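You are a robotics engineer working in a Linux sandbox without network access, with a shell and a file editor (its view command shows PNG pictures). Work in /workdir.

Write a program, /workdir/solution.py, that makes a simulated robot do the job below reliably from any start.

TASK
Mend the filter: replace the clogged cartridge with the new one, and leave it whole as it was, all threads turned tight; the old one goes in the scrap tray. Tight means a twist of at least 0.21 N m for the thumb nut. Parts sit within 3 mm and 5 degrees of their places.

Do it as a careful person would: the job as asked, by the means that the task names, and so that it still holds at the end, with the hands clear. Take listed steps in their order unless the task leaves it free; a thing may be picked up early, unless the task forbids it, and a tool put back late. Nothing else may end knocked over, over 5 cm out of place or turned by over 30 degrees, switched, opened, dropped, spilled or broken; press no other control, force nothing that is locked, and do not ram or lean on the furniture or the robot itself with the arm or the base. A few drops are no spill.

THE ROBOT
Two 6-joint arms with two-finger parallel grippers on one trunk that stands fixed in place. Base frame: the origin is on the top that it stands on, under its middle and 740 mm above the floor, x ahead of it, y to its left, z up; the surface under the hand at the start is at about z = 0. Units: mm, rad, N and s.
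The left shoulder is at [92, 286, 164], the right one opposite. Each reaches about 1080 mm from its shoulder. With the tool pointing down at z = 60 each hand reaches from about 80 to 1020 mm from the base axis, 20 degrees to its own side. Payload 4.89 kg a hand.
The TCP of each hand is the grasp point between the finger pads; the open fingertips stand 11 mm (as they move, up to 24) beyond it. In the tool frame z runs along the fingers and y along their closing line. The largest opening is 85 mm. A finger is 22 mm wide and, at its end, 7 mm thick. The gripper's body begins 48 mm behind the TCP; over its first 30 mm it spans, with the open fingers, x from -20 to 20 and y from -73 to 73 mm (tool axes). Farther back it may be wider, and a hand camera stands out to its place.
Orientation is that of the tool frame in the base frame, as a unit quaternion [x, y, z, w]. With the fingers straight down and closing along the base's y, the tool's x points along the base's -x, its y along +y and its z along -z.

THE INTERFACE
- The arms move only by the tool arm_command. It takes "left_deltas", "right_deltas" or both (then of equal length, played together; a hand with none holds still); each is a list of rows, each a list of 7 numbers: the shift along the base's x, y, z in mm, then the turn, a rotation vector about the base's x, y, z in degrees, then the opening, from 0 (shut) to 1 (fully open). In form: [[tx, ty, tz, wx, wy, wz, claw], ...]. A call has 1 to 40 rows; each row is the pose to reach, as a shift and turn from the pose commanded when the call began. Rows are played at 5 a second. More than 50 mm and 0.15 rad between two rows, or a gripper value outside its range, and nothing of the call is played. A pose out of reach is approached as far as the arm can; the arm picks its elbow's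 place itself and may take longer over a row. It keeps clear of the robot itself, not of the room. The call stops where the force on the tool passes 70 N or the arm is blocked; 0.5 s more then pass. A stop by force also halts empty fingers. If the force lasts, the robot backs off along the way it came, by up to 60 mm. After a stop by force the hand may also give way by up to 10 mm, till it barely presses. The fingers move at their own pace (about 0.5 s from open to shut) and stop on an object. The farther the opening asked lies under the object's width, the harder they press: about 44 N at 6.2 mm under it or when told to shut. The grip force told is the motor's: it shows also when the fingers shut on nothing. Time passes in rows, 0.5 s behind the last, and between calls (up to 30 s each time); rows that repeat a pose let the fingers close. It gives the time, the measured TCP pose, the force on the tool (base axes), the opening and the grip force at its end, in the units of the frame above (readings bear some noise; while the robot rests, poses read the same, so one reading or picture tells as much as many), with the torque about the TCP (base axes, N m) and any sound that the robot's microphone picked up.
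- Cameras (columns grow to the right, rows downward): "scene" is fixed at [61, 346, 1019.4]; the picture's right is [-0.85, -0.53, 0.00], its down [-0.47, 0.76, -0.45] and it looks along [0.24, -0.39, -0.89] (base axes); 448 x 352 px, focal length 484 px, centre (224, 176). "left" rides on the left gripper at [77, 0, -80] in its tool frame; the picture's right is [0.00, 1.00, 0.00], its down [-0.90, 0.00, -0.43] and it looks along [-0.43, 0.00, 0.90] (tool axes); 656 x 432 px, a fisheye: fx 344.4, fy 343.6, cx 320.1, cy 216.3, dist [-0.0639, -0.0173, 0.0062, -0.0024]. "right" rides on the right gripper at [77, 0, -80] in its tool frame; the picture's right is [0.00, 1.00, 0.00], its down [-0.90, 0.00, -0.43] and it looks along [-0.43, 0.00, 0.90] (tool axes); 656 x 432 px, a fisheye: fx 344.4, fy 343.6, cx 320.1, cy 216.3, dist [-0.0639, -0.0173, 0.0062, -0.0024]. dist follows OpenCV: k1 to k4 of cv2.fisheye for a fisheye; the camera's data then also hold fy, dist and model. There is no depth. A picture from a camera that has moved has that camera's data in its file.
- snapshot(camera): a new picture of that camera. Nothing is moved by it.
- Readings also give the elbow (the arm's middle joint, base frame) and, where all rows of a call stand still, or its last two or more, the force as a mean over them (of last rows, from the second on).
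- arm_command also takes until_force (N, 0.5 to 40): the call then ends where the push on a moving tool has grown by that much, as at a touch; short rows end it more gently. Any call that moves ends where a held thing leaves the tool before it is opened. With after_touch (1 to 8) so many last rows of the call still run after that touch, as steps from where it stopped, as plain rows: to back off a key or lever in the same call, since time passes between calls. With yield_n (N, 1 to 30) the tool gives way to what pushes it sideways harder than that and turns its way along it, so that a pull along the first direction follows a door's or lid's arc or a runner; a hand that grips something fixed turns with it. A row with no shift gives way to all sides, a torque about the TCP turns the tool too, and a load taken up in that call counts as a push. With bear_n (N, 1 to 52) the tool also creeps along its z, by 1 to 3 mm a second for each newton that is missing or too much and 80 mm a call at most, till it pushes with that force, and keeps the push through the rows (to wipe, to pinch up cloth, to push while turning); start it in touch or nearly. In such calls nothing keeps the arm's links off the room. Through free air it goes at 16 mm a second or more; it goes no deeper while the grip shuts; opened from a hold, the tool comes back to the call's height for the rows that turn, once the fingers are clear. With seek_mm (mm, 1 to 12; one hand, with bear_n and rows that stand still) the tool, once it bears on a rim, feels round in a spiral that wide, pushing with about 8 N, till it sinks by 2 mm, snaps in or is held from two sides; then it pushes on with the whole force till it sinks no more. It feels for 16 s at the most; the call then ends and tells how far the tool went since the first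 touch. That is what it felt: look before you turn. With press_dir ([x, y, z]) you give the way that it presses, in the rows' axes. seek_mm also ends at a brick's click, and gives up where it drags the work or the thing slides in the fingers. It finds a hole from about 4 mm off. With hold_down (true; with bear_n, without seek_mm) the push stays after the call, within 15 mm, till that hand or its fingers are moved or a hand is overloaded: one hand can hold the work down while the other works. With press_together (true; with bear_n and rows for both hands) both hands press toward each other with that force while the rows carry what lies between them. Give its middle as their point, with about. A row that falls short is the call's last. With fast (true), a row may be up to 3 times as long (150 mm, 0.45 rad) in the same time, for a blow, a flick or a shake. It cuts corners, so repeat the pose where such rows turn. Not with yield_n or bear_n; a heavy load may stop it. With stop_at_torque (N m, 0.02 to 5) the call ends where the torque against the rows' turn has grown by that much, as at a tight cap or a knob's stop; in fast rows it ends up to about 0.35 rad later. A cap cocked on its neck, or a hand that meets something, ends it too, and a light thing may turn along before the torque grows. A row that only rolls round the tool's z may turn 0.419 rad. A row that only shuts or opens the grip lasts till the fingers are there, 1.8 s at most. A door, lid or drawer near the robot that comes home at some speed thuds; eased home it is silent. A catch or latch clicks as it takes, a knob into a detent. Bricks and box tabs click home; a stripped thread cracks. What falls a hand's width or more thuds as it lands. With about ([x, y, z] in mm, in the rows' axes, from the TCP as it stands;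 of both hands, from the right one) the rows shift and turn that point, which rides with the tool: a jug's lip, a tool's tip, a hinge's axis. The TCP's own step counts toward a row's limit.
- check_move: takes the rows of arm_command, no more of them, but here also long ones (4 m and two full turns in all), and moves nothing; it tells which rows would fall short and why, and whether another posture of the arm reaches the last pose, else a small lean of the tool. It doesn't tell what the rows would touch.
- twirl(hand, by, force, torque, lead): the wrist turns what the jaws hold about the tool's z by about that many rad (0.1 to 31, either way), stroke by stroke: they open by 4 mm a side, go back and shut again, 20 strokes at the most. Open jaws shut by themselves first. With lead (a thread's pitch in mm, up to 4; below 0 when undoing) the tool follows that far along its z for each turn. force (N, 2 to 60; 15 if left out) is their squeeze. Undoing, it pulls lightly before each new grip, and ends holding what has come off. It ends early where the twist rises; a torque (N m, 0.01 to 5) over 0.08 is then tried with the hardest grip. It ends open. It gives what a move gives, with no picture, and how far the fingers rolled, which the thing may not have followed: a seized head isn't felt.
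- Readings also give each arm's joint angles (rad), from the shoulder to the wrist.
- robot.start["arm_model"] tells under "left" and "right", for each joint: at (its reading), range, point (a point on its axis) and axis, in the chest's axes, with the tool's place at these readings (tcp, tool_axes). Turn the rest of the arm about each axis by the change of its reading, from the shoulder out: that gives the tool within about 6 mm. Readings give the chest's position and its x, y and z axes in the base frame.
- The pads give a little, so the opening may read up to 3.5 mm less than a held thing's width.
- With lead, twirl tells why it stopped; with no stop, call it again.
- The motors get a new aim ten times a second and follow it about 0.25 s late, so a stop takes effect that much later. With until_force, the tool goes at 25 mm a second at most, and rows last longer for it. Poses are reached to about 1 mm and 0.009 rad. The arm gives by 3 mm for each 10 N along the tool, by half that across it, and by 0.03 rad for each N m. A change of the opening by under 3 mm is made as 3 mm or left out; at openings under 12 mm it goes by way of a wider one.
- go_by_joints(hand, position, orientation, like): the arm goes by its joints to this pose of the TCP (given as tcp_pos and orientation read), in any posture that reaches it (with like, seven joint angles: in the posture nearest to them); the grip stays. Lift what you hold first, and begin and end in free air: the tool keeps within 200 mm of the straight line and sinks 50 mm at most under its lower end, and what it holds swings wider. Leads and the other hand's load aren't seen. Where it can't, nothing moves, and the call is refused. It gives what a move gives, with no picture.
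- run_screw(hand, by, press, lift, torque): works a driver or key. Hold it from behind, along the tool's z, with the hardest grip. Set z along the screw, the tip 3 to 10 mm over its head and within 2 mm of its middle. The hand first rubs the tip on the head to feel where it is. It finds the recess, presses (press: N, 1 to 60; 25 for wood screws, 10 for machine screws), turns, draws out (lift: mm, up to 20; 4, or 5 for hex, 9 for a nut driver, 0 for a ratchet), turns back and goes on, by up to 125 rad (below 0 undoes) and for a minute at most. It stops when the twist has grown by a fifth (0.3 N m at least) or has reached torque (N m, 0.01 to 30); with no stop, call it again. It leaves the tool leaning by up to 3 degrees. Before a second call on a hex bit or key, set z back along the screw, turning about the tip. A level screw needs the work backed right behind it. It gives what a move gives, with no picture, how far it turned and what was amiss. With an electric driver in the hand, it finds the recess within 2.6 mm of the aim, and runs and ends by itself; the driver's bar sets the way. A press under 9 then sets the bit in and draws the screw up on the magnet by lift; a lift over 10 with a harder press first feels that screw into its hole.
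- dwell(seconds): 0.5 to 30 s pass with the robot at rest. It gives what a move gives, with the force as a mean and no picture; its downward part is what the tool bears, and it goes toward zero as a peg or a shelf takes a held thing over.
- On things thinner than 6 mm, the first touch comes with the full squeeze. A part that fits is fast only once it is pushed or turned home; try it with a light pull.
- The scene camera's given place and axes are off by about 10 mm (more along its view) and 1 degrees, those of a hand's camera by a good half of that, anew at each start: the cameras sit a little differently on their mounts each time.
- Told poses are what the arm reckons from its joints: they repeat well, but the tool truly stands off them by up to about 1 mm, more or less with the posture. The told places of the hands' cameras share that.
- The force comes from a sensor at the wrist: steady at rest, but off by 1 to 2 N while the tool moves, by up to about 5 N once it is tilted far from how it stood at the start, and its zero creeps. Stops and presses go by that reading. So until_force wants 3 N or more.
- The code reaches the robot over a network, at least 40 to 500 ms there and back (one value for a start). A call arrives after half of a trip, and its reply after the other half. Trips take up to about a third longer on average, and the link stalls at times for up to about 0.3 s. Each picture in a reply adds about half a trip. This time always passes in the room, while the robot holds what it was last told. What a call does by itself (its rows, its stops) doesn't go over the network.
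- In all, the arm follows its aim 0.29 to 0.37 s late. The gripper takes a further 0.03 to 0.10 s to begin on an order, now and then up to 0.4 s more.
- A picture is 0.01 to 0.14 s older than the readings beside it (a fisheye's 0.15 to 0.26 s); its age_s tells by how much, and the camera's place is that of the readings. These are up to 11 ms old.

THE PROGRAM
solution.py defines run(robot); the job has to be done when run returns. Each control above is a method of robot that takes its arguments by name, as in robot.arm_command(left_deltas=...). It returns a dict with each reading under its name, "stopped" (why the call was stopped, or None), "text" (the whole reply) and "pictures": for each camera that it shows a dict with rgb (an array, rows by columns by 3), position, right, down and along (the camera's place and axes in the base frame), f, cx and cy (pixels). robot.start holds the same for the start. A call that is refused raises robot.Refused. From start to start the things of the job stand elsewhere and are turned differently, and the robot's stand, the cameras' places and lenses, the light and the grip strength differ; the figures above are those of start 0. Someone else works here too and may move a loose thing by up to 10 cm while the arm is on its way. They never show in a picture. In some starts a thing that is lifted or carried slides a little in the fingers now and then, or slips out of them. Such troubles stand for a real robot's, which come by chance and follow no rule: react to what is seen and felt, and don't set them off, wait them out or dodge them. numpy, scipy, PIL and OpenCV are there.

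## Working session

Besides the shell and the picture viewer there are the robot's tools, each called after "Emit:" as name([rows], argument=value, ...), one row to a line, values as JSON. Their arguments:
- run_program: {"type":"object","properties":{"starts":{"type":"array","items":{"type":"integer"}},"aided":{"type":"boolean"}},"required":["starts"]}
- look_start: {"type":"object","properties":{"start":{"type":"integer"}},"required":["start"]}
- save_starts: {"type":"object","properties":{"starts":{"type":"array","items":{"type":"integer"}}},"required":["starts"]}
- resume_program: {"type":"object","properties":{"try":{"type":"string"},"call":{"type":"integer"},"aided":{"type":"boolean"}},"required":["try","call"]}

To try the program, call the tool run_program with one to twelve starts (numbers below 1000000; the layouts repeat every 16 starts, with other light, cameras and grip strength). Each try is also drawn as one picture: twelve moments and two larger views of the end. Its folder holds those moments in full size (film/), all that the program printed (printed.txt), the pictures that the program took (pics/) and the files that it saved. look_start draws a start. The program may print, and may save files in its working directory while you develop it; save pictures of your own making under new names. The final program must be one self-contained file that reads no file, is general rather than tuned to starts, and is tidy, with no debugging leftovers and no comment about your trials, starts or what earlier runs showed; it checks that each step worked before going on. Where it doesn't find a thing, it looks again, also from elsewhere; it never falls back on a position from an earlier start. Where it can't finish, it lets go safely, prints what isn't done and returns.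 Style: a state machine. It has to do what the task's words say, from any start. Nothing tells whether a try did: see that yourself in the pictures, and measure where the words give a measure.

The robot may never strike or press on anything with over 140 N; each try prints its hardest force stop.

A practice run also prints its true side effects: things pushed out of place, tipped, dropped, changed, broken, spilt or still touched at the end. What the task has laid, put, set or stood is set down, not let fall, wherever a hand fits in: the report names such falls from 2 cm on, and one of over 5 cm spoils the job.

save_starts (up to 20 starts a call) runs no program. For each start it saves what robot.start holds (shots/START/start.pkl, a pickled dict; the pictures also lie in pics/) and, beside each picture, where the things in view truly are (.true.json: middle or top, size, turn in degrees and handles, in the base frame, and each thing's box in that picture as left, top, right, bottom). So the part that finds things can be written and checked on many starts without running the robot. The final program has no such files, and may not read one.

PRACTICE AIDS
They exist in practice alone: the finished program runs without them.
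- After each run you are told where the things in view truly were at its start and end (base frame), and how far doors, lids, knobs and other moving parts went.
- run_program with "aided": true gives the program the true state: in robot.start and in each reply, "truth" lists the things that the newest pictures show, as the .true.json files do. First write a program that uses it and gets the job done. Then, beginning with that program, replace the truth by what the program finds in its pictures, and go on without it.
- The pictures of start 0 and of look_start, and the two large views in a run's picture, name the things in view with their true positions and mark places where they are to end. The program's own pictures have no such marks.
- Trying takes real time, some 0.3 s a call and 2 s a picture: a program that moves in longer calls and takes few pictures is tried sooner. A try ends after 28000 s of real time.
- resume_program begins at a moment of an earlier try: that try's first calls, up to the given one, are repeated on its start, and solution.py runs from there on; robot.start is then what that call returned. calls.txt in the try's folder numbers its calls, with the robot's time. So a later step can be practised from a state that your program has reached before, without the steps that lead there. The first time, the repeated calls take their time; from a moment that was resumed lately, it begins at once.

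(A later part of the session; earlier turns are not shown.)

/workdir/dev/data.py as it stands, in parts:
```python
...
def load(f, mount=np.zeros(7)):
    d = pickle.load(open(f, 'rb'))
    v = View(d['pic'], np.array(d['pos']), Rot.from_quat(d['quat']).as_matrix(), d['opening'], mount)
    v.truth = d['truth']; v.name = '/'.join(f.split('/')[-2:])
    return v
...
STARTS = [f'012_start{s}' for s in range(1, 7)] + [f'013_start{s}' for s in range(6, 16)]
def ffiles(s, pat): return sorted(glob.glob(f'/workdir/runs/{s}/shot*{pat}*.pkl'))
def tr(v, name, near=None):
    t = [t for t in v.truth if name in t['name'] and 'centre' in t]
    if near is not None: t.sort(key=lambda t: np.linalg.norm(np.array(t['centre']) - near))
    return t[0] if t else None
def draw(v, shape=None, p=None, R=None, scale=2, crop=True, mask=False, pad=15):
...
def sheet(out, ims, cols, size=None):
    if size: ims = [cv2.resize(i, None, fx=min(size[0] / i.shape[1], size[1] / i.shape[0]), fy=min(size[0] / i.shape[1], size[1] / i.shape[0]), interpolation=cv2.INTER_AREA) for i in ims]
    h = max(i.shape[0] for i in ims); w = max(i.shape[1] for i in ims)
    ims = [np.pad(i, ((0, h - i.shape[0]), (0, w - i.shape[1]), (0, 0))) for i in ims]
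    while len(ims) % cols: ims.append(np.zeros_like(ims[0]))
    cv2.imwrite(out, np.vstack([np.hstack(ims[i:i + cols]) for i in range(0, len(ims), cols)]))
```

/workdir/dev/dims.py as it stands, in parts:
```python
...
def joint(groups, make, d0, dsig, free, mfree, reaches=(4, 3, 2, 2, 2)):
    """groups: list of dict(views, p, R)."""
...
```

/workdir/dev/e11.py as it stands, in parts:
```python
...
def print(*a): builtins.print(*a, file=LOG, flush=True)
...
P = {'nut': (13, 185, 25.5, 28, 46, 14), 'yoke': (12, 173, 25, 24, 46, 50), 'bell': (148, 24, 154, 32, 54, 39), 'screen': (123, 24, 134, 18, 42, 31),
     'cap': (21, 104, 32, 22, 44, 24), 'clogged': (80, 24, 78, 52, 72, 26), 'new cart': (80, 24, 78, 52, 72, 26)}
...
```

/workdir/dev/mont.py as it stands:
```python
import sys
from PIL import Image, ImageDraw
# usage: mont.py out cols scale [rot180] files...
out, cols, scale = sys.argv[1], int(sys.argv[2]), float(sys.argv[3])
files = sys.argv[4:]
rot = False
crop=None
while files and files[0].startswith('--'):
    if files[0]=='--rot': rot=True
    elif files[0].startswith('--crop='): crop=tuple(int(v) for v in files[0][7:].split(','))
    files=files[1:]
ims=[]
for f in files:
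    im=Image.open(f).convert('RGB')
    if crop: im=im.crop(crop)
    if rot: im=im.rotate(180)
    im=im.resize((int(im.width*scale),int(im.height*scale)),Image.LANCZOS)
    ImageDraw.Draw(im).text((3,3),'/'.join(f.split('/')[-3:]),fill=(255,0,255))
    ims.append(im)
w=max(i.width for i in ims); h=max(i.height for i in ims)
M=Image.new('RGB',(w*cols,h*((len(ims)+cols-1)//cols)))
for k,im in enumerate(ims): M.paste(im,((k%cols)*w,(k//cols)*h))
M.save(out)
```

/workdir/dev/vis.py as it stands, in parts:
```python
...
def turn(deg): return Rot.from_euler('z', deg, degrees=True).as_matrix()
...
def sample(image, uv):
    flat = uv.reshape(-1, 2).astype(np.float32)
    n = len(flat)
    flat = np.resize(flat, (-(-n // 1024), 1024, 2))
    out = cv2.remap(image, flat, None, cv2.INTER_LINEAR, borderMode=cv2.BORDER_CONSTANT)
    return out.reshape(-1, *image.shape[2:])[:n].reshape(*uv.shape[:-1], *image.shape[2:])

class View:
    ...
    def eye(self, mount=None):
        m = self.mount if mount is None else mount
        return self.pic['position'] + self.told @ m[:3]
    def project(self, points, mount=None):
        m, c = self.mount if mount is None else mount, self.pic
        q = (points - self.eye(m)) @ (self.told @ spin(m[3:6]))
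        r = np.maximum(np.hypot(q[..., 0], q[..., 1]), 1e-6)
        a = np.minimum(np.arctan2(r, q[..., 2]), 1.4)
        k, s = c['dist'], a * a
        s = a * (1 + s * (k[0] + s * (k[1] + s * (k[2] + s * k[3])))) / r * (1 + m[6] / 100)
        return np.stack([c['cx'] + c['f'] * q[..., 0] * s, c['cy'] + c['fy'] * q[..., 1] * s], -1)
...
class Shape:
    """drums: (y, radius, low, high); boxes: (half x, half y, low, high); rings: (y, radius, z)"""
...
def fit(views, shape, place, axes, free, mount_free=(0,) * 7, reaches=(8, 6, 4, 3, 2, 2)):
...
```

View /workdir/pics/v.png

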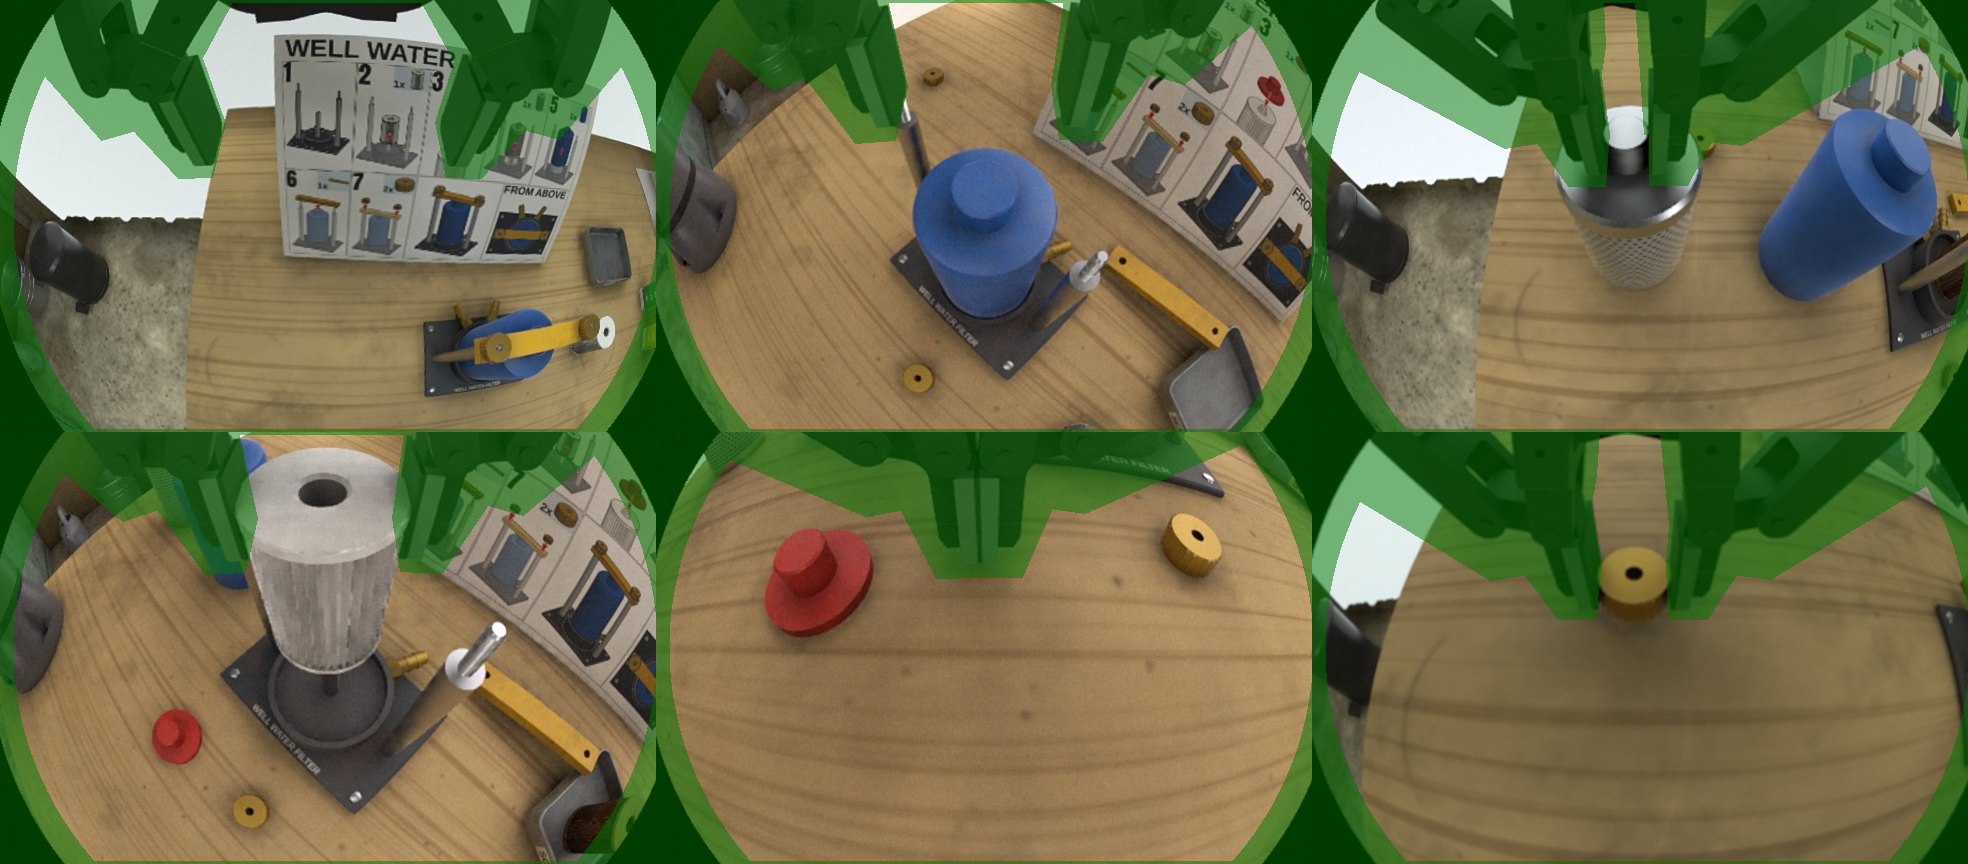

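```bash
cd /workdir/dev && cat > t4.py <<'E'
from dims import *
np.set_printoptions(suppress=True, linewidth=200)
F = Shape(drums=[(62, 13.5, 185, 197.1), (-62, 13.5, 185, 197.1), (0, 39, 28, 149.8)], boxes=[(12, 75.8, 173, 185), (54.8, 79.6, 0, 5)], rings=[(62, 2.95, 197.1), (-62, 2.95, 197.1)])
M = pickle.load(open('mounts.pkl', 'rb'))
for s in STARTS:
    m, p, R = M[s]
    vs = [load(f, m) for f in ffiles(s, 'calib') + ffiles(s, 'survey')]
    p, R, q, st = fit(vs, F, p, R, (5, 5, 0, 0, 0, 1), (6, 6, 10, 1, 1, 1, 0), reaches=(4, 3, 2, 2)); M[s] = (vs[0].mount, p, R)
pickle.dump(M, open('mounts.pkl', 'wb'))
def groups(name, pats, starts=STARTS[7:], table=True, yaw=False):
    G = []
    for s in starts:
        for f in ffiles(s, ''):
            v = None
            tag = f.split('/')[-1][8:-4]
            if not tag.startswith(pats): continue
            v = load(f, M[s][0]); t = tr(v, name, v.tcp)
            if not t or t['tilt'] or t['foot_top_z'][0] > 1: continue
            p = np.array([*t['centre'][:2], 0.]) + [*(M[s][1][:2] - M[s][1][:2].round(-1) * 0 - tr(load(ffiles(s, 'calib')[0]), 'bell')['centre'][:2]), 0]
            if np.linalg.norm(p[:2] - v.tcp[:2]) > 170: continue
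            G.append(dict(views=[v], p=p, R=turn(t['yaw'] + 90) if yaw else np.eye(3), name=v.name))
    return G
import sys
ims = []
def go(name, make, d0, dsig={}, yaw=False, pats=('hover', 'left'), n=40):
    G = groups(name, pats, yaw=yaw); G = G[::max(1, len(G) // n)]; print(name, len(G))
    sh = joint(G, make, d0, dsig, (.4, .4, 0, 0, 0, .5 if yaw else 0), (0,) * 7, reaches=(6, 4, 3, 2, 2))
    for g in G[:3]: ims.append(draw(g['views'][0], sh, g['pf'], g['Rf'], 3))
go('bell', lambda r, h, kr, kh, lo: Shape(drums=[(0, r, lo, h), (0, kr, h, kh)]), dict(r=39, h=126, kr=16, kh=148, lo=0))
go('screen', lambda r, h, kr, kh, lo: Shape(drums=[(0, r, lo, h), (0, kr, h, kh)]), dict(r=31, h=107, kr=9, kh=123, lo=0))
go('cap', lambda r, h, kr, kh, lo: Shape(drums=[(0, r, lo, h), (0, kr, h, kh)]), dict(r=24, h=5, kr=11, kh=21, lo=0))
go('new cart', lambda r, h, kr, lo: Shape(drums=[(0, r, lo, h)], rings=[(0, kr, h)]), dict(r=26, h=80, kr=7.5, lo=0))
go('nut', lambda r, h, kr, lo: Shape(drums=[(0, r, lo, h)], rings=[(0, kr, h)]), dict(r=13.5, h=12.5, kr=3, lo=0))
go('yoke', lambda a, b, h, kr, c: Shape(boxes=[(a, b, 0, h)], rings=[(c, kr, h), (-c, kr, h)]), dict(a=12, b=76, h=12, kr=3.5, c=62), yaw=True)
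sheet('/workdir/pics/v.png', ims, 6, (320, 400))
E
time python3 t4.py | awk '!/^[6432] / || ++n%5==0'
```

```text
bell 57
2 0.597 {'r': 38.74, 'h': 126.98, 'kr': 15.58, 'kh': 147.66, 'lo': 1.56}
screen 20
2 0.583 {'r': 30.9, 'h': 105.05, 'kr': 8.38, 'kh': 121.93, 'lo': 9.17}
cap 28
2 0.628 {'r': 24.06, 'h': 5.22, 'kr': 10.66, 'kh': 20.05, 'lo': 1.37}
new cart 35
2 0.586 {'r': 26.01, 'h': 80.02, 'kr': 6.89, 'lo': 1.31}
nut 48
2 0.685 {'r': 13.04, 'h': 13.01, 'kr': 2.75, 'lo': 0.32}
yoke 40
2 0.741 {'a': 12.0, 'b': 75.93, 'h': 12.04, 'kr': 3.5, 'c': 62.07}
real	0m15.121s
user	0m15.214s
sys	0m2.320s
```

View /workdir/pics/v.png

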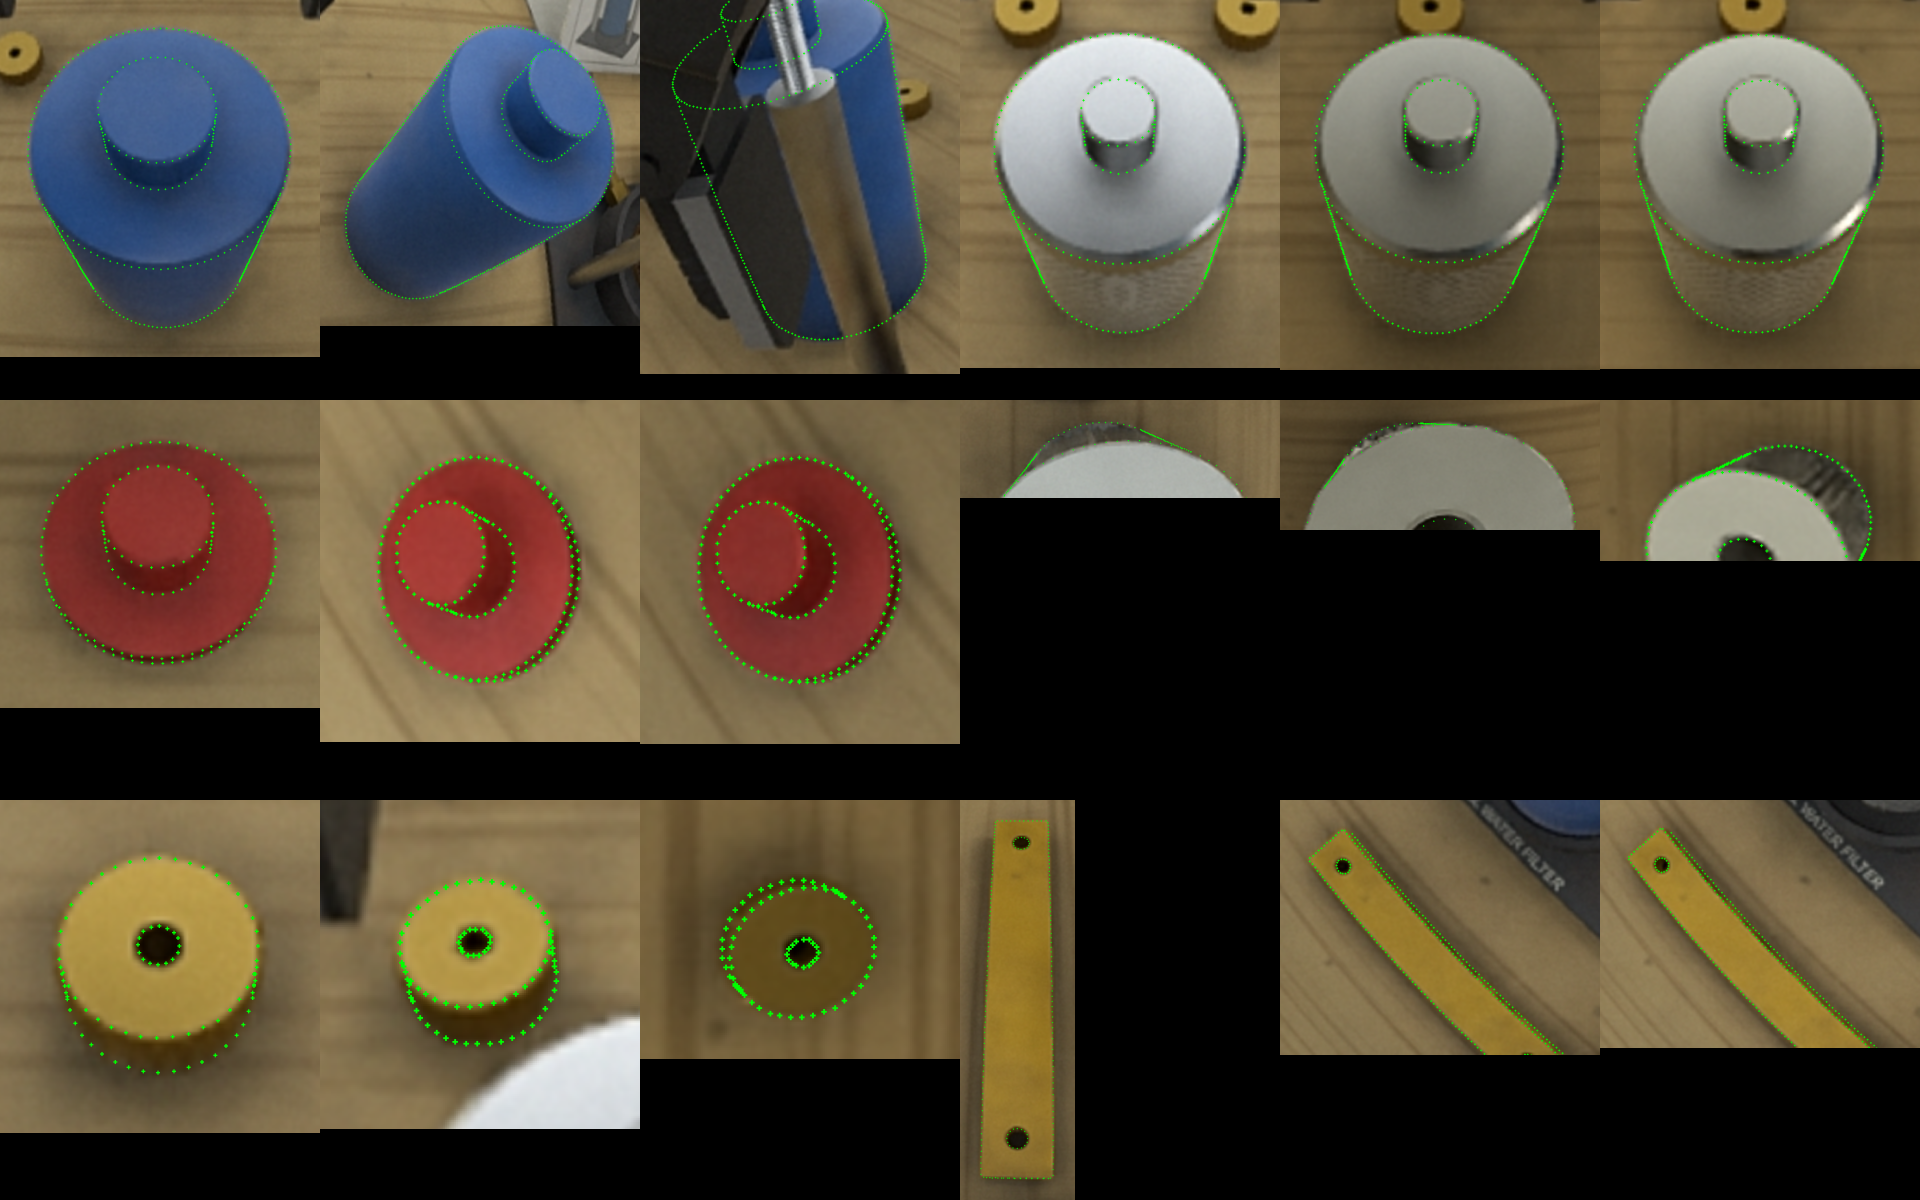

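```bash
cd /workdir/dev && cat > t5.py <<'E'
from data import *
np.set_printoptions(suppress=True, linewidth=200)
M = pickle.load(open('mounts.pkl', 'rb'))
def tone(rgb):
    l = np.log(rgb + .02); return np.stack([l[..., 0] - l[..., 1], l[..., 2] - l[..., 1], l.mean(-1)], -1)
TOP = {'bell': (128, 25), 'screen': (107, 20), 'cap': (5, 18), 'new cart': (80, 17), 'clogged': (80, 17), 'nut': (13, 8), 'yoke': (12, 7), 'scrap': (4, 35)}
out = {k: [] for k in TOP}; out['wood'] = []; out['leaf'] = []
for s in STARTS:
    W = []
    for f in ffiles(s, ''):
        if 'grip' in f or 'held' in f: continue
        v = load(f, M[s][0]); T = tone(cv2.GaussianBlur(v.rgb, (0, 0), 1.2))
        px = T[::4, ::4][v.clear[::4, ::4] > 0]
        warm = px[(px[:, 0] > px[:, 1] + .2) & (px[:, 2] > -2)]
        w = np.median(warm, 0); W.append(w)
        T -= w
        for k, (z, r) in TOP.items():
            for t in v.truth:
                if k in t['name'] and 'centre' in t and t['tilt'] == 0:
                    if t['foot_top_z'][0] > 1 and k in ('screen', 'cap', 'clogged', 'new cart') and not (k == 'clogged' and t['foot_top_z'][0] < 6): continue
                    a = np.linspace(0, 6.28, 12); P = np.column_stack([t['centre'][0] + r * np.cos(a), t['centre'][1] + r * np.sin(a), t['foot_top_z'][0] + z + 0 * a])
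                    uv = v.project(P)
                    if (sample(v.clear, uv) > .99).all() and np.linalg.norm(P[0, :2] - v.eye()[:2]) < 220: out[k].append(np.median(sample(T, uv), 0))
        g = np.array([(x, y, 0) for x in range(160, 240, 20) for y in (320, 360, 400)] + [(x, y, 0) for x in (300, 400) for y in (330, 460)], float)
        if 'survey' in f or 'calib' in f:
            uv = v.project(g); out['wood'] += list(sample(T, uv)[sample(v.clear, uv) > .99])
    print(s, np.mean(W, 0).round(2), np.std(W, 0).round(3))
for k, o in out.items():
    if o: print(k, len(o), *[np.percentile(np.array(o)[:, i], [3, 15, 50, 85, 97]).round(2) for i in range(3)])
E
time python3 t5.py
```

```text
012_start1 [ 0.15 -0.39 -0.95] [0.003 0.006 0.083]
012_start2 [ 0.18 -0.41 -0.88] [0.003 0.009 0.065]
012_start3 [ 0.2  -0.39 -0.85] [0.004 0.006 0.068]
012_start4 [ 0.14 -0.39 -1.11] [0.004 0.004 0.071]
012_start5 [ 0.14 -0.38 -1.  ] [0.003 0.007 0.057]
012_start6 [ 0.17 -0.39 -0.74] [0.003 0.01  0.051]
013_start6 [ 0.17 -0.39 -0.76] [0.003 0.008 0.05 ]
013_start7 [ 0.15 -0.36 -0.82] [0.004 0.008 0.052]
013_start8 [ 0.18 -0.45 -1.05] [0.004 0.009 0.073]
013_start9 [ 0.13 -0.36 -0.84] [0.003 0.007 0.06 ]
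013_start10 [ 0.15 -0.36 -0.79] [0.004 0.006 0.066]
013_start11 [ 0.19 -0.39 -0.84] [0.004 0.009 0.053]
013_start12 [ 0.15 -0.4  -0.93] [0.004 0.008 0.06 ]
013_start13 [ 0.2  -0.37 -0.77] [0.004 0.005 0.051]
013_start14 [ 0.15 -0.4  -0.92] [0.003 0.007 0.058]
013_start15 [ 0.18 -0.42 -0.83] [0.002 0.006 0.054]
bell 167 [-0.57 -0.52 -0.38  0.03  0.07] [-0.57 -0.38  0.68  0.79  0.82] [-0.42 -0.36 -0.23 -0.12 -0.04]
screen 20 [-0.18 -0.18 -0.17 -0.16 -0.16] [0.32 0.32 0.35 0.35 0.36] [-0.03  0.09  0.37  0.54  0.58]
cap 26 [0.75 0.76 0.82 0.88 0.92] [0.21 0.23 0.24 0.26 0.27] [-0.54 -0.48 -0.43 -0.38 -0.35]
new cart 93 [-0.18 -0.18 -0.17 -0.17 -0.17] [0.32 0.32 0.33 0.34 0.35] [0.5  0.52 0.57 0.63 0.67]
clogged 20 [0.06 0.09 0.11 0.13 0.13] [-0.14 -0.14 -0.1  -0.05  0.04] [-0.12 -0.11 -0.08 -0.05  0.05]
nut 385 [0.02 0.03 0.04 0.05 0.06] [-0.46 -0.42 -0.38 -0.34 -0.33] [-0.54 -0.44 -0.23  0.01  0.13]
yoke 186 [0.07 0.07 0.08 0.09 0.1 ] [-0.87 -0.82 -0.72 -0.6  -0.56] [-0.13 -0.05 -0.01  0.07  0.11]
scrap 60 [-0.2  -0.19 -0.18 -0.16 -0.11] [0.29 0.32 0.34 0.37 0.38] [-0.42 -0.28 -0.1   0.01  0.08]
wood 1524 [-0.01 -0.    0.    0.02  0.03] [-0.06 -0.03 -0.01  0.01  0.02] [-0.15 -0.07  0.01  0.08  0.28]
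real	0m5.303s
user	0m5.443s
sys	0m0.424s
```

```bash
cd /workdir && head -c 4500 runs/011_start11/printed.txt; python3 - <<'E'
import pickle
s=pickle.load(open('shots/0/start.pkl','rb'))
print(s['arm_model']['left']); print(s.keys())
for k in range(16):
    s=pickle.load(open(f'shots/{k}/start.pkl','rb')); print(k, s['left_tcp_pos'], s['right_tcp_pos'], s['left_orientation'], s['chest position'] if 'chest position' in s else '')
E
```

```text
 t 2.9 cmd [ 420. -480.  420.] 0 err [-0.6  0.1  0.2] [0.3 0.  0. ] F [ 0.  -0.4  0. ] M [0.05 0.   0.  ] open 85.1 gf 0.0 
 t 5.0 cmd [330. 150. 330.] 0 err [-0.7  0.4  0.1] [ 0.2 -0.1  0. ] F [0.7 0.1 0. ] M [-0.02  0.12  0.  ] open 85.1 gf 0.0 
z 25 yaw 0
{'stopped': None, 'text': 'every row is in reach', 'every row is in reach': '', 'pictures': {}}
330  0 0 0 0 . . . . .
{'stopped': None, 'text': "left hand would fall short: row 2 (row 2: the arm would meet the robot's body; short by 34.0 mm and 0.0 rad; no clear posture reaches the last pose from here; it does with the tool turned by [-0.192, 0.192, 0.0] rad about the base axes)", 'left hand would fall short': "row 2 (row 2: the arm would meet the robot's body; short by 34.0 mm and 0.0 rad; no clear posture reaches the last pose from here; it does with the tool turned by [-0.192, 0.192, 0.0] rad about the base axes)", 'pictures': {}}
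280  5 5 5 0 . . . . .
{'stopped': None, 'text': "left hand would fall short: row 2 (row 2: the arm would meet the robot's body; short by 188.0 mm and 0.0 rad; no clear posture reaches the last pose from here; it does with the tool turned by [0.0, 0.262, 0.0] rad about the base axes)", 'left hand would fall short': "row 2 (row 2: the arm would meet the robot's body; short by 188.0 mm and 0.0 rad; no clear posture reaches the last pose from here; it does with the tool turned by [0.0, 0.262, 0.0] rad about the base axes)", 'pictures': {}}
{'stopped': None, 'text': 'every row is in reach', 'every row is in reach': '', 'pictures': {}}
240  5 5 5 5 0 0 0 0 5
{'stopped': None, 'text': "left hand would fall short: row 1, 2 (row 1: the arm would meet the robot's body; short by 15.0 mm and 0.0 rad; no clear posture reaches the last pose from here; it does with the tool turned by [0.0, 0.524, 0.0] rad about the base axes)", 'left hand would fall short': "row 1, 2 (row 1: the arm would meet the robot's body; short by 15.0 mm and 0.0 rad; no clear posture reaches the last pose from here; it does with the tool turned by [0.0, 0.524, 0.0] rad about the base axes)", 'pictures': {}}
{'stopped': None, 'text': 'every row is in reach', 'every row is in reach': '', 'pictures': {}}
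200  5 5 5 5 0 0 0 0 5
{'stopped': None, 'text': "left hand would fall short: row 1, 2 (row 1: the arm can't take that pose from this posture; short by 55.0 mm and 0.0 rad; no clear posture reaches the last pose from here)", 'left hand would fall short': "row 1, 2 (row 1: the arm can't take that pose from this posture; short by 55.0 mm and 0.0 rad; no clear posture reaches the last pose from here)", 'pictures': {}}
{'stopped': None, 'text': 'every row is in reach', 'every row is in reach': '', 'pictures': {}}
160  4 4 5 5 5 0 0 0 3
{'stopped': None, 'text': "left hand would fall short: row 1, 2 (row 1: the arm would meet the robot's body; short by 92.0 mm and 0.0 rad; no clear posture reaches the last pose from here)", 'left hand would fall short': "row 1, 2 (row 1: the arm would meet the robot's body; short by 92.0 mm and 0.0 rad; no clear posture reaches the last pose from here)", 'pictures': {}}
{'stopped': None, 'text': 'every row is in reach', 'every row is in reach': '', 'pictures': {}}
120  4 4 3 5 5 0 0 0 3
z 25 yaw 90
330  0 0 0 0 . . . . .
280  5 5 5 0 . . . . .
240  5 5 5 5 0 0 0 0 5
200  4 5 5 5 0 0 0 0 5
160  4 4 5 3 5 0 0 0 4
120  4 4 5 5 5 0 0 0 4
z 81 yaw 0
330  0 0 0 0 . . . . .
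280  0 0 0 0 . . . . .
240  5 5 5 0 0 0 0 0 5
200  5 5 5 5 0 0 0 0 3
160  4 4 5 5 0 0 0 0 3
120  4 4 3 5 0 0 0 0 3
z 81 yaw -60
330  0 0 0 0 . . . . .
280  0 0 0 0 . . . . .
240  5 5 0 0 0 0 0 0 3
200  5 5 5 0 0 0 0 0 3
160  4 4 5 0 0 0 0 0 3
120  4 4 5 5 0 0 0 0 4
z 81 yaw 60
330  0 0 0 0 . . . . .
280  5 0 0 0 . . . . .
240  5 5 0 0 0 0 0 0 5
200  6 5 5 0 0 0 0 0 3
160  4 4 5 5 0 0 0 0 4
120  4 4 3 5 0 0 0 0 4
{'at': [-0.23632, -0.185, 0.0, 1.71077, 1.52664, 1.57184, -0.23492], 'range': [[-2.96706, 2.96706], [-1.65806, 1.95477], [0.0, 0.0], [0.03491, 2.86234], [-1.15192, 4.76475], [-2.96706, 2.96706], [-3.05433, 3.05433]], 'point': [[60.0, 420.0, 0.0], [92.3, 285.8, 0.0], [92.3, 285.8, 0.0], [-14.4, 394.9, 417.8], [366.3, 486.6, 435.5], [396.1, 363.1, 435.5], [493.4, 386.6, 335.6]], 'axis': [[0.0, 0.0, -1.0], [-0.2341, 0.9722, 0.0], [0.0, 0.0, 0.0], [-0.2341, 0.9722, 0.0], [0.2341, -0.9722, 0.0], [0.9722, 0.2341, 0.001], [-0.0007, -0.0012, 1.0]], 'slides': [False, False, False, False, False, False, False], 'tcp': [493.5, 386.8, 193.5], 'tool_axes': [[-1.0, -0.0013, -0.0007], [-0.0013, 1.0, 0.0012], [0.0007, 0.0012, -1.0]]}
dict_keys(['stopped', 'text', 't', 'left_tcp_pos', 'left_orientation', 'left_contact_force', 'left_moment', 'left_opening', 'left_grasp_force', 'left_joint angles', 'left_elbow', 'right_tcp_pos', 'right_orientation', 'right_contact_force', 'right_moment', 'right_opening', 'right_grasp_force', 'right_joint angles', 'right_elbow', 'chest position', 'chest axes', 'pictures', 'arm_model'])
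0 [493.5, 386.8, 357.6] [466.8, -91.7, 397.8] [-0.001, 1.0, 0.001, 0.0] [0.0, 0.1, 164.0]
1 [487.0, 278.8, 405.8] [432.4, -195.4, 436.8] [-0.001, 1.0, 0.0, 0.001] [-0.0, 0.1, 164.0]
2 [499.5, 255.4, 412.1] [523.8, -201.1, 379.9] [0.0, 1.0, 0.0, 0.0] [0.0, -0.0, 164.0]
3 [518.0, 215.8, 355.2] [457.9, -123.7, 432.4] [-0.001, 1.0, 0.0, 0.0] [0.0, -0.1, 164.1]
4 [417.1, 226.1, 458.6] [450.9, -147.4, 435.0] [0.0, 1.0, 0.0, 0.0] [-0.1, -0.2, 164.1]
5 [478.7, 291.3, 450.3] [468.9, -76.9, 444.9] [-0.001, 1.0, 0.0, 0.0] [-0.1, -0.2, 164.0]
6 [506.6, 241.5, 368.7] [463.5, -102.7, 396.9] [0.0, 1.0, 0.0, 0.0] [0.0, 0.3, 164.1]
7 [570.7, 289.4, 399.4] [546.1, -128.2, 357.8] [0.0, 1.0, 0.0, 0.0] [0.1, -0.0, 163.9]
8 [479.8, 290.9, 379.9] [531.8, -179.6, 368.6] [0.0, 1.0, 0.0, 0.0] [-0.1, 0.0, 164.0]
9 [443.4, 169.1, 443.3] [456.0, -130.4, 432.3] [0.0, 1.0, 0.0, 0.001] [-0.0, -0.0, 163.9]
10 [554.2, 267.6, 371.3] [449.4, -150.5, 444.3] [0.0, 1.0, 0.0, 0.001] [-0.1, -0.1, 164.0]
11 [446.3, 410.6, 398.7] [387.8, -26.3, 454.1] [0.001, 1.0, 0.0, 0.0] [0.1, 0.0, 164.0]
12 [453.0, 330.9, 424.6] [373.9, -103.4, 441.7] [0.0, 1.0, 0.0, 0.001] [-0.0, -0.2, 163.8]
13 [474.5, 298.8, 455.6] [531.1, -180.1, 381.4] [0.0, 1.0, 0.0, 0.0] [0.2, 0.0, 163.9]
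14 [458.3, 381.3, 411.0] [513.5, -282.5, 411.1] [0.0, 1.0, 0.0, 0.0] [-0.1, 0.2, 164.0]
15 [512.7, 350.0, 450.8] [513.4, -282.0, 434.0] [0.0, 1.0, 0.0, 0.0] [0.1, 0.1, 164.0]
```

```bash
cd /workdir && ls runs/013_start9/film && python3 dev/mont.py pics/v.png 2 1.0 runs/013_start9/film/0[2479]*.png && python3 -c "
from PIL import Image; print(Image.open('pics/v.png').size)"
```

```text
00_0s.png
01_32s.png
02_68s.png
03_99s.png
04_130s.png
05_166s.png
06_208s.png
07_260s.png
08_323s.png
09_404s.png
10_505s.png
11_599s.png
(1280, 800)
```

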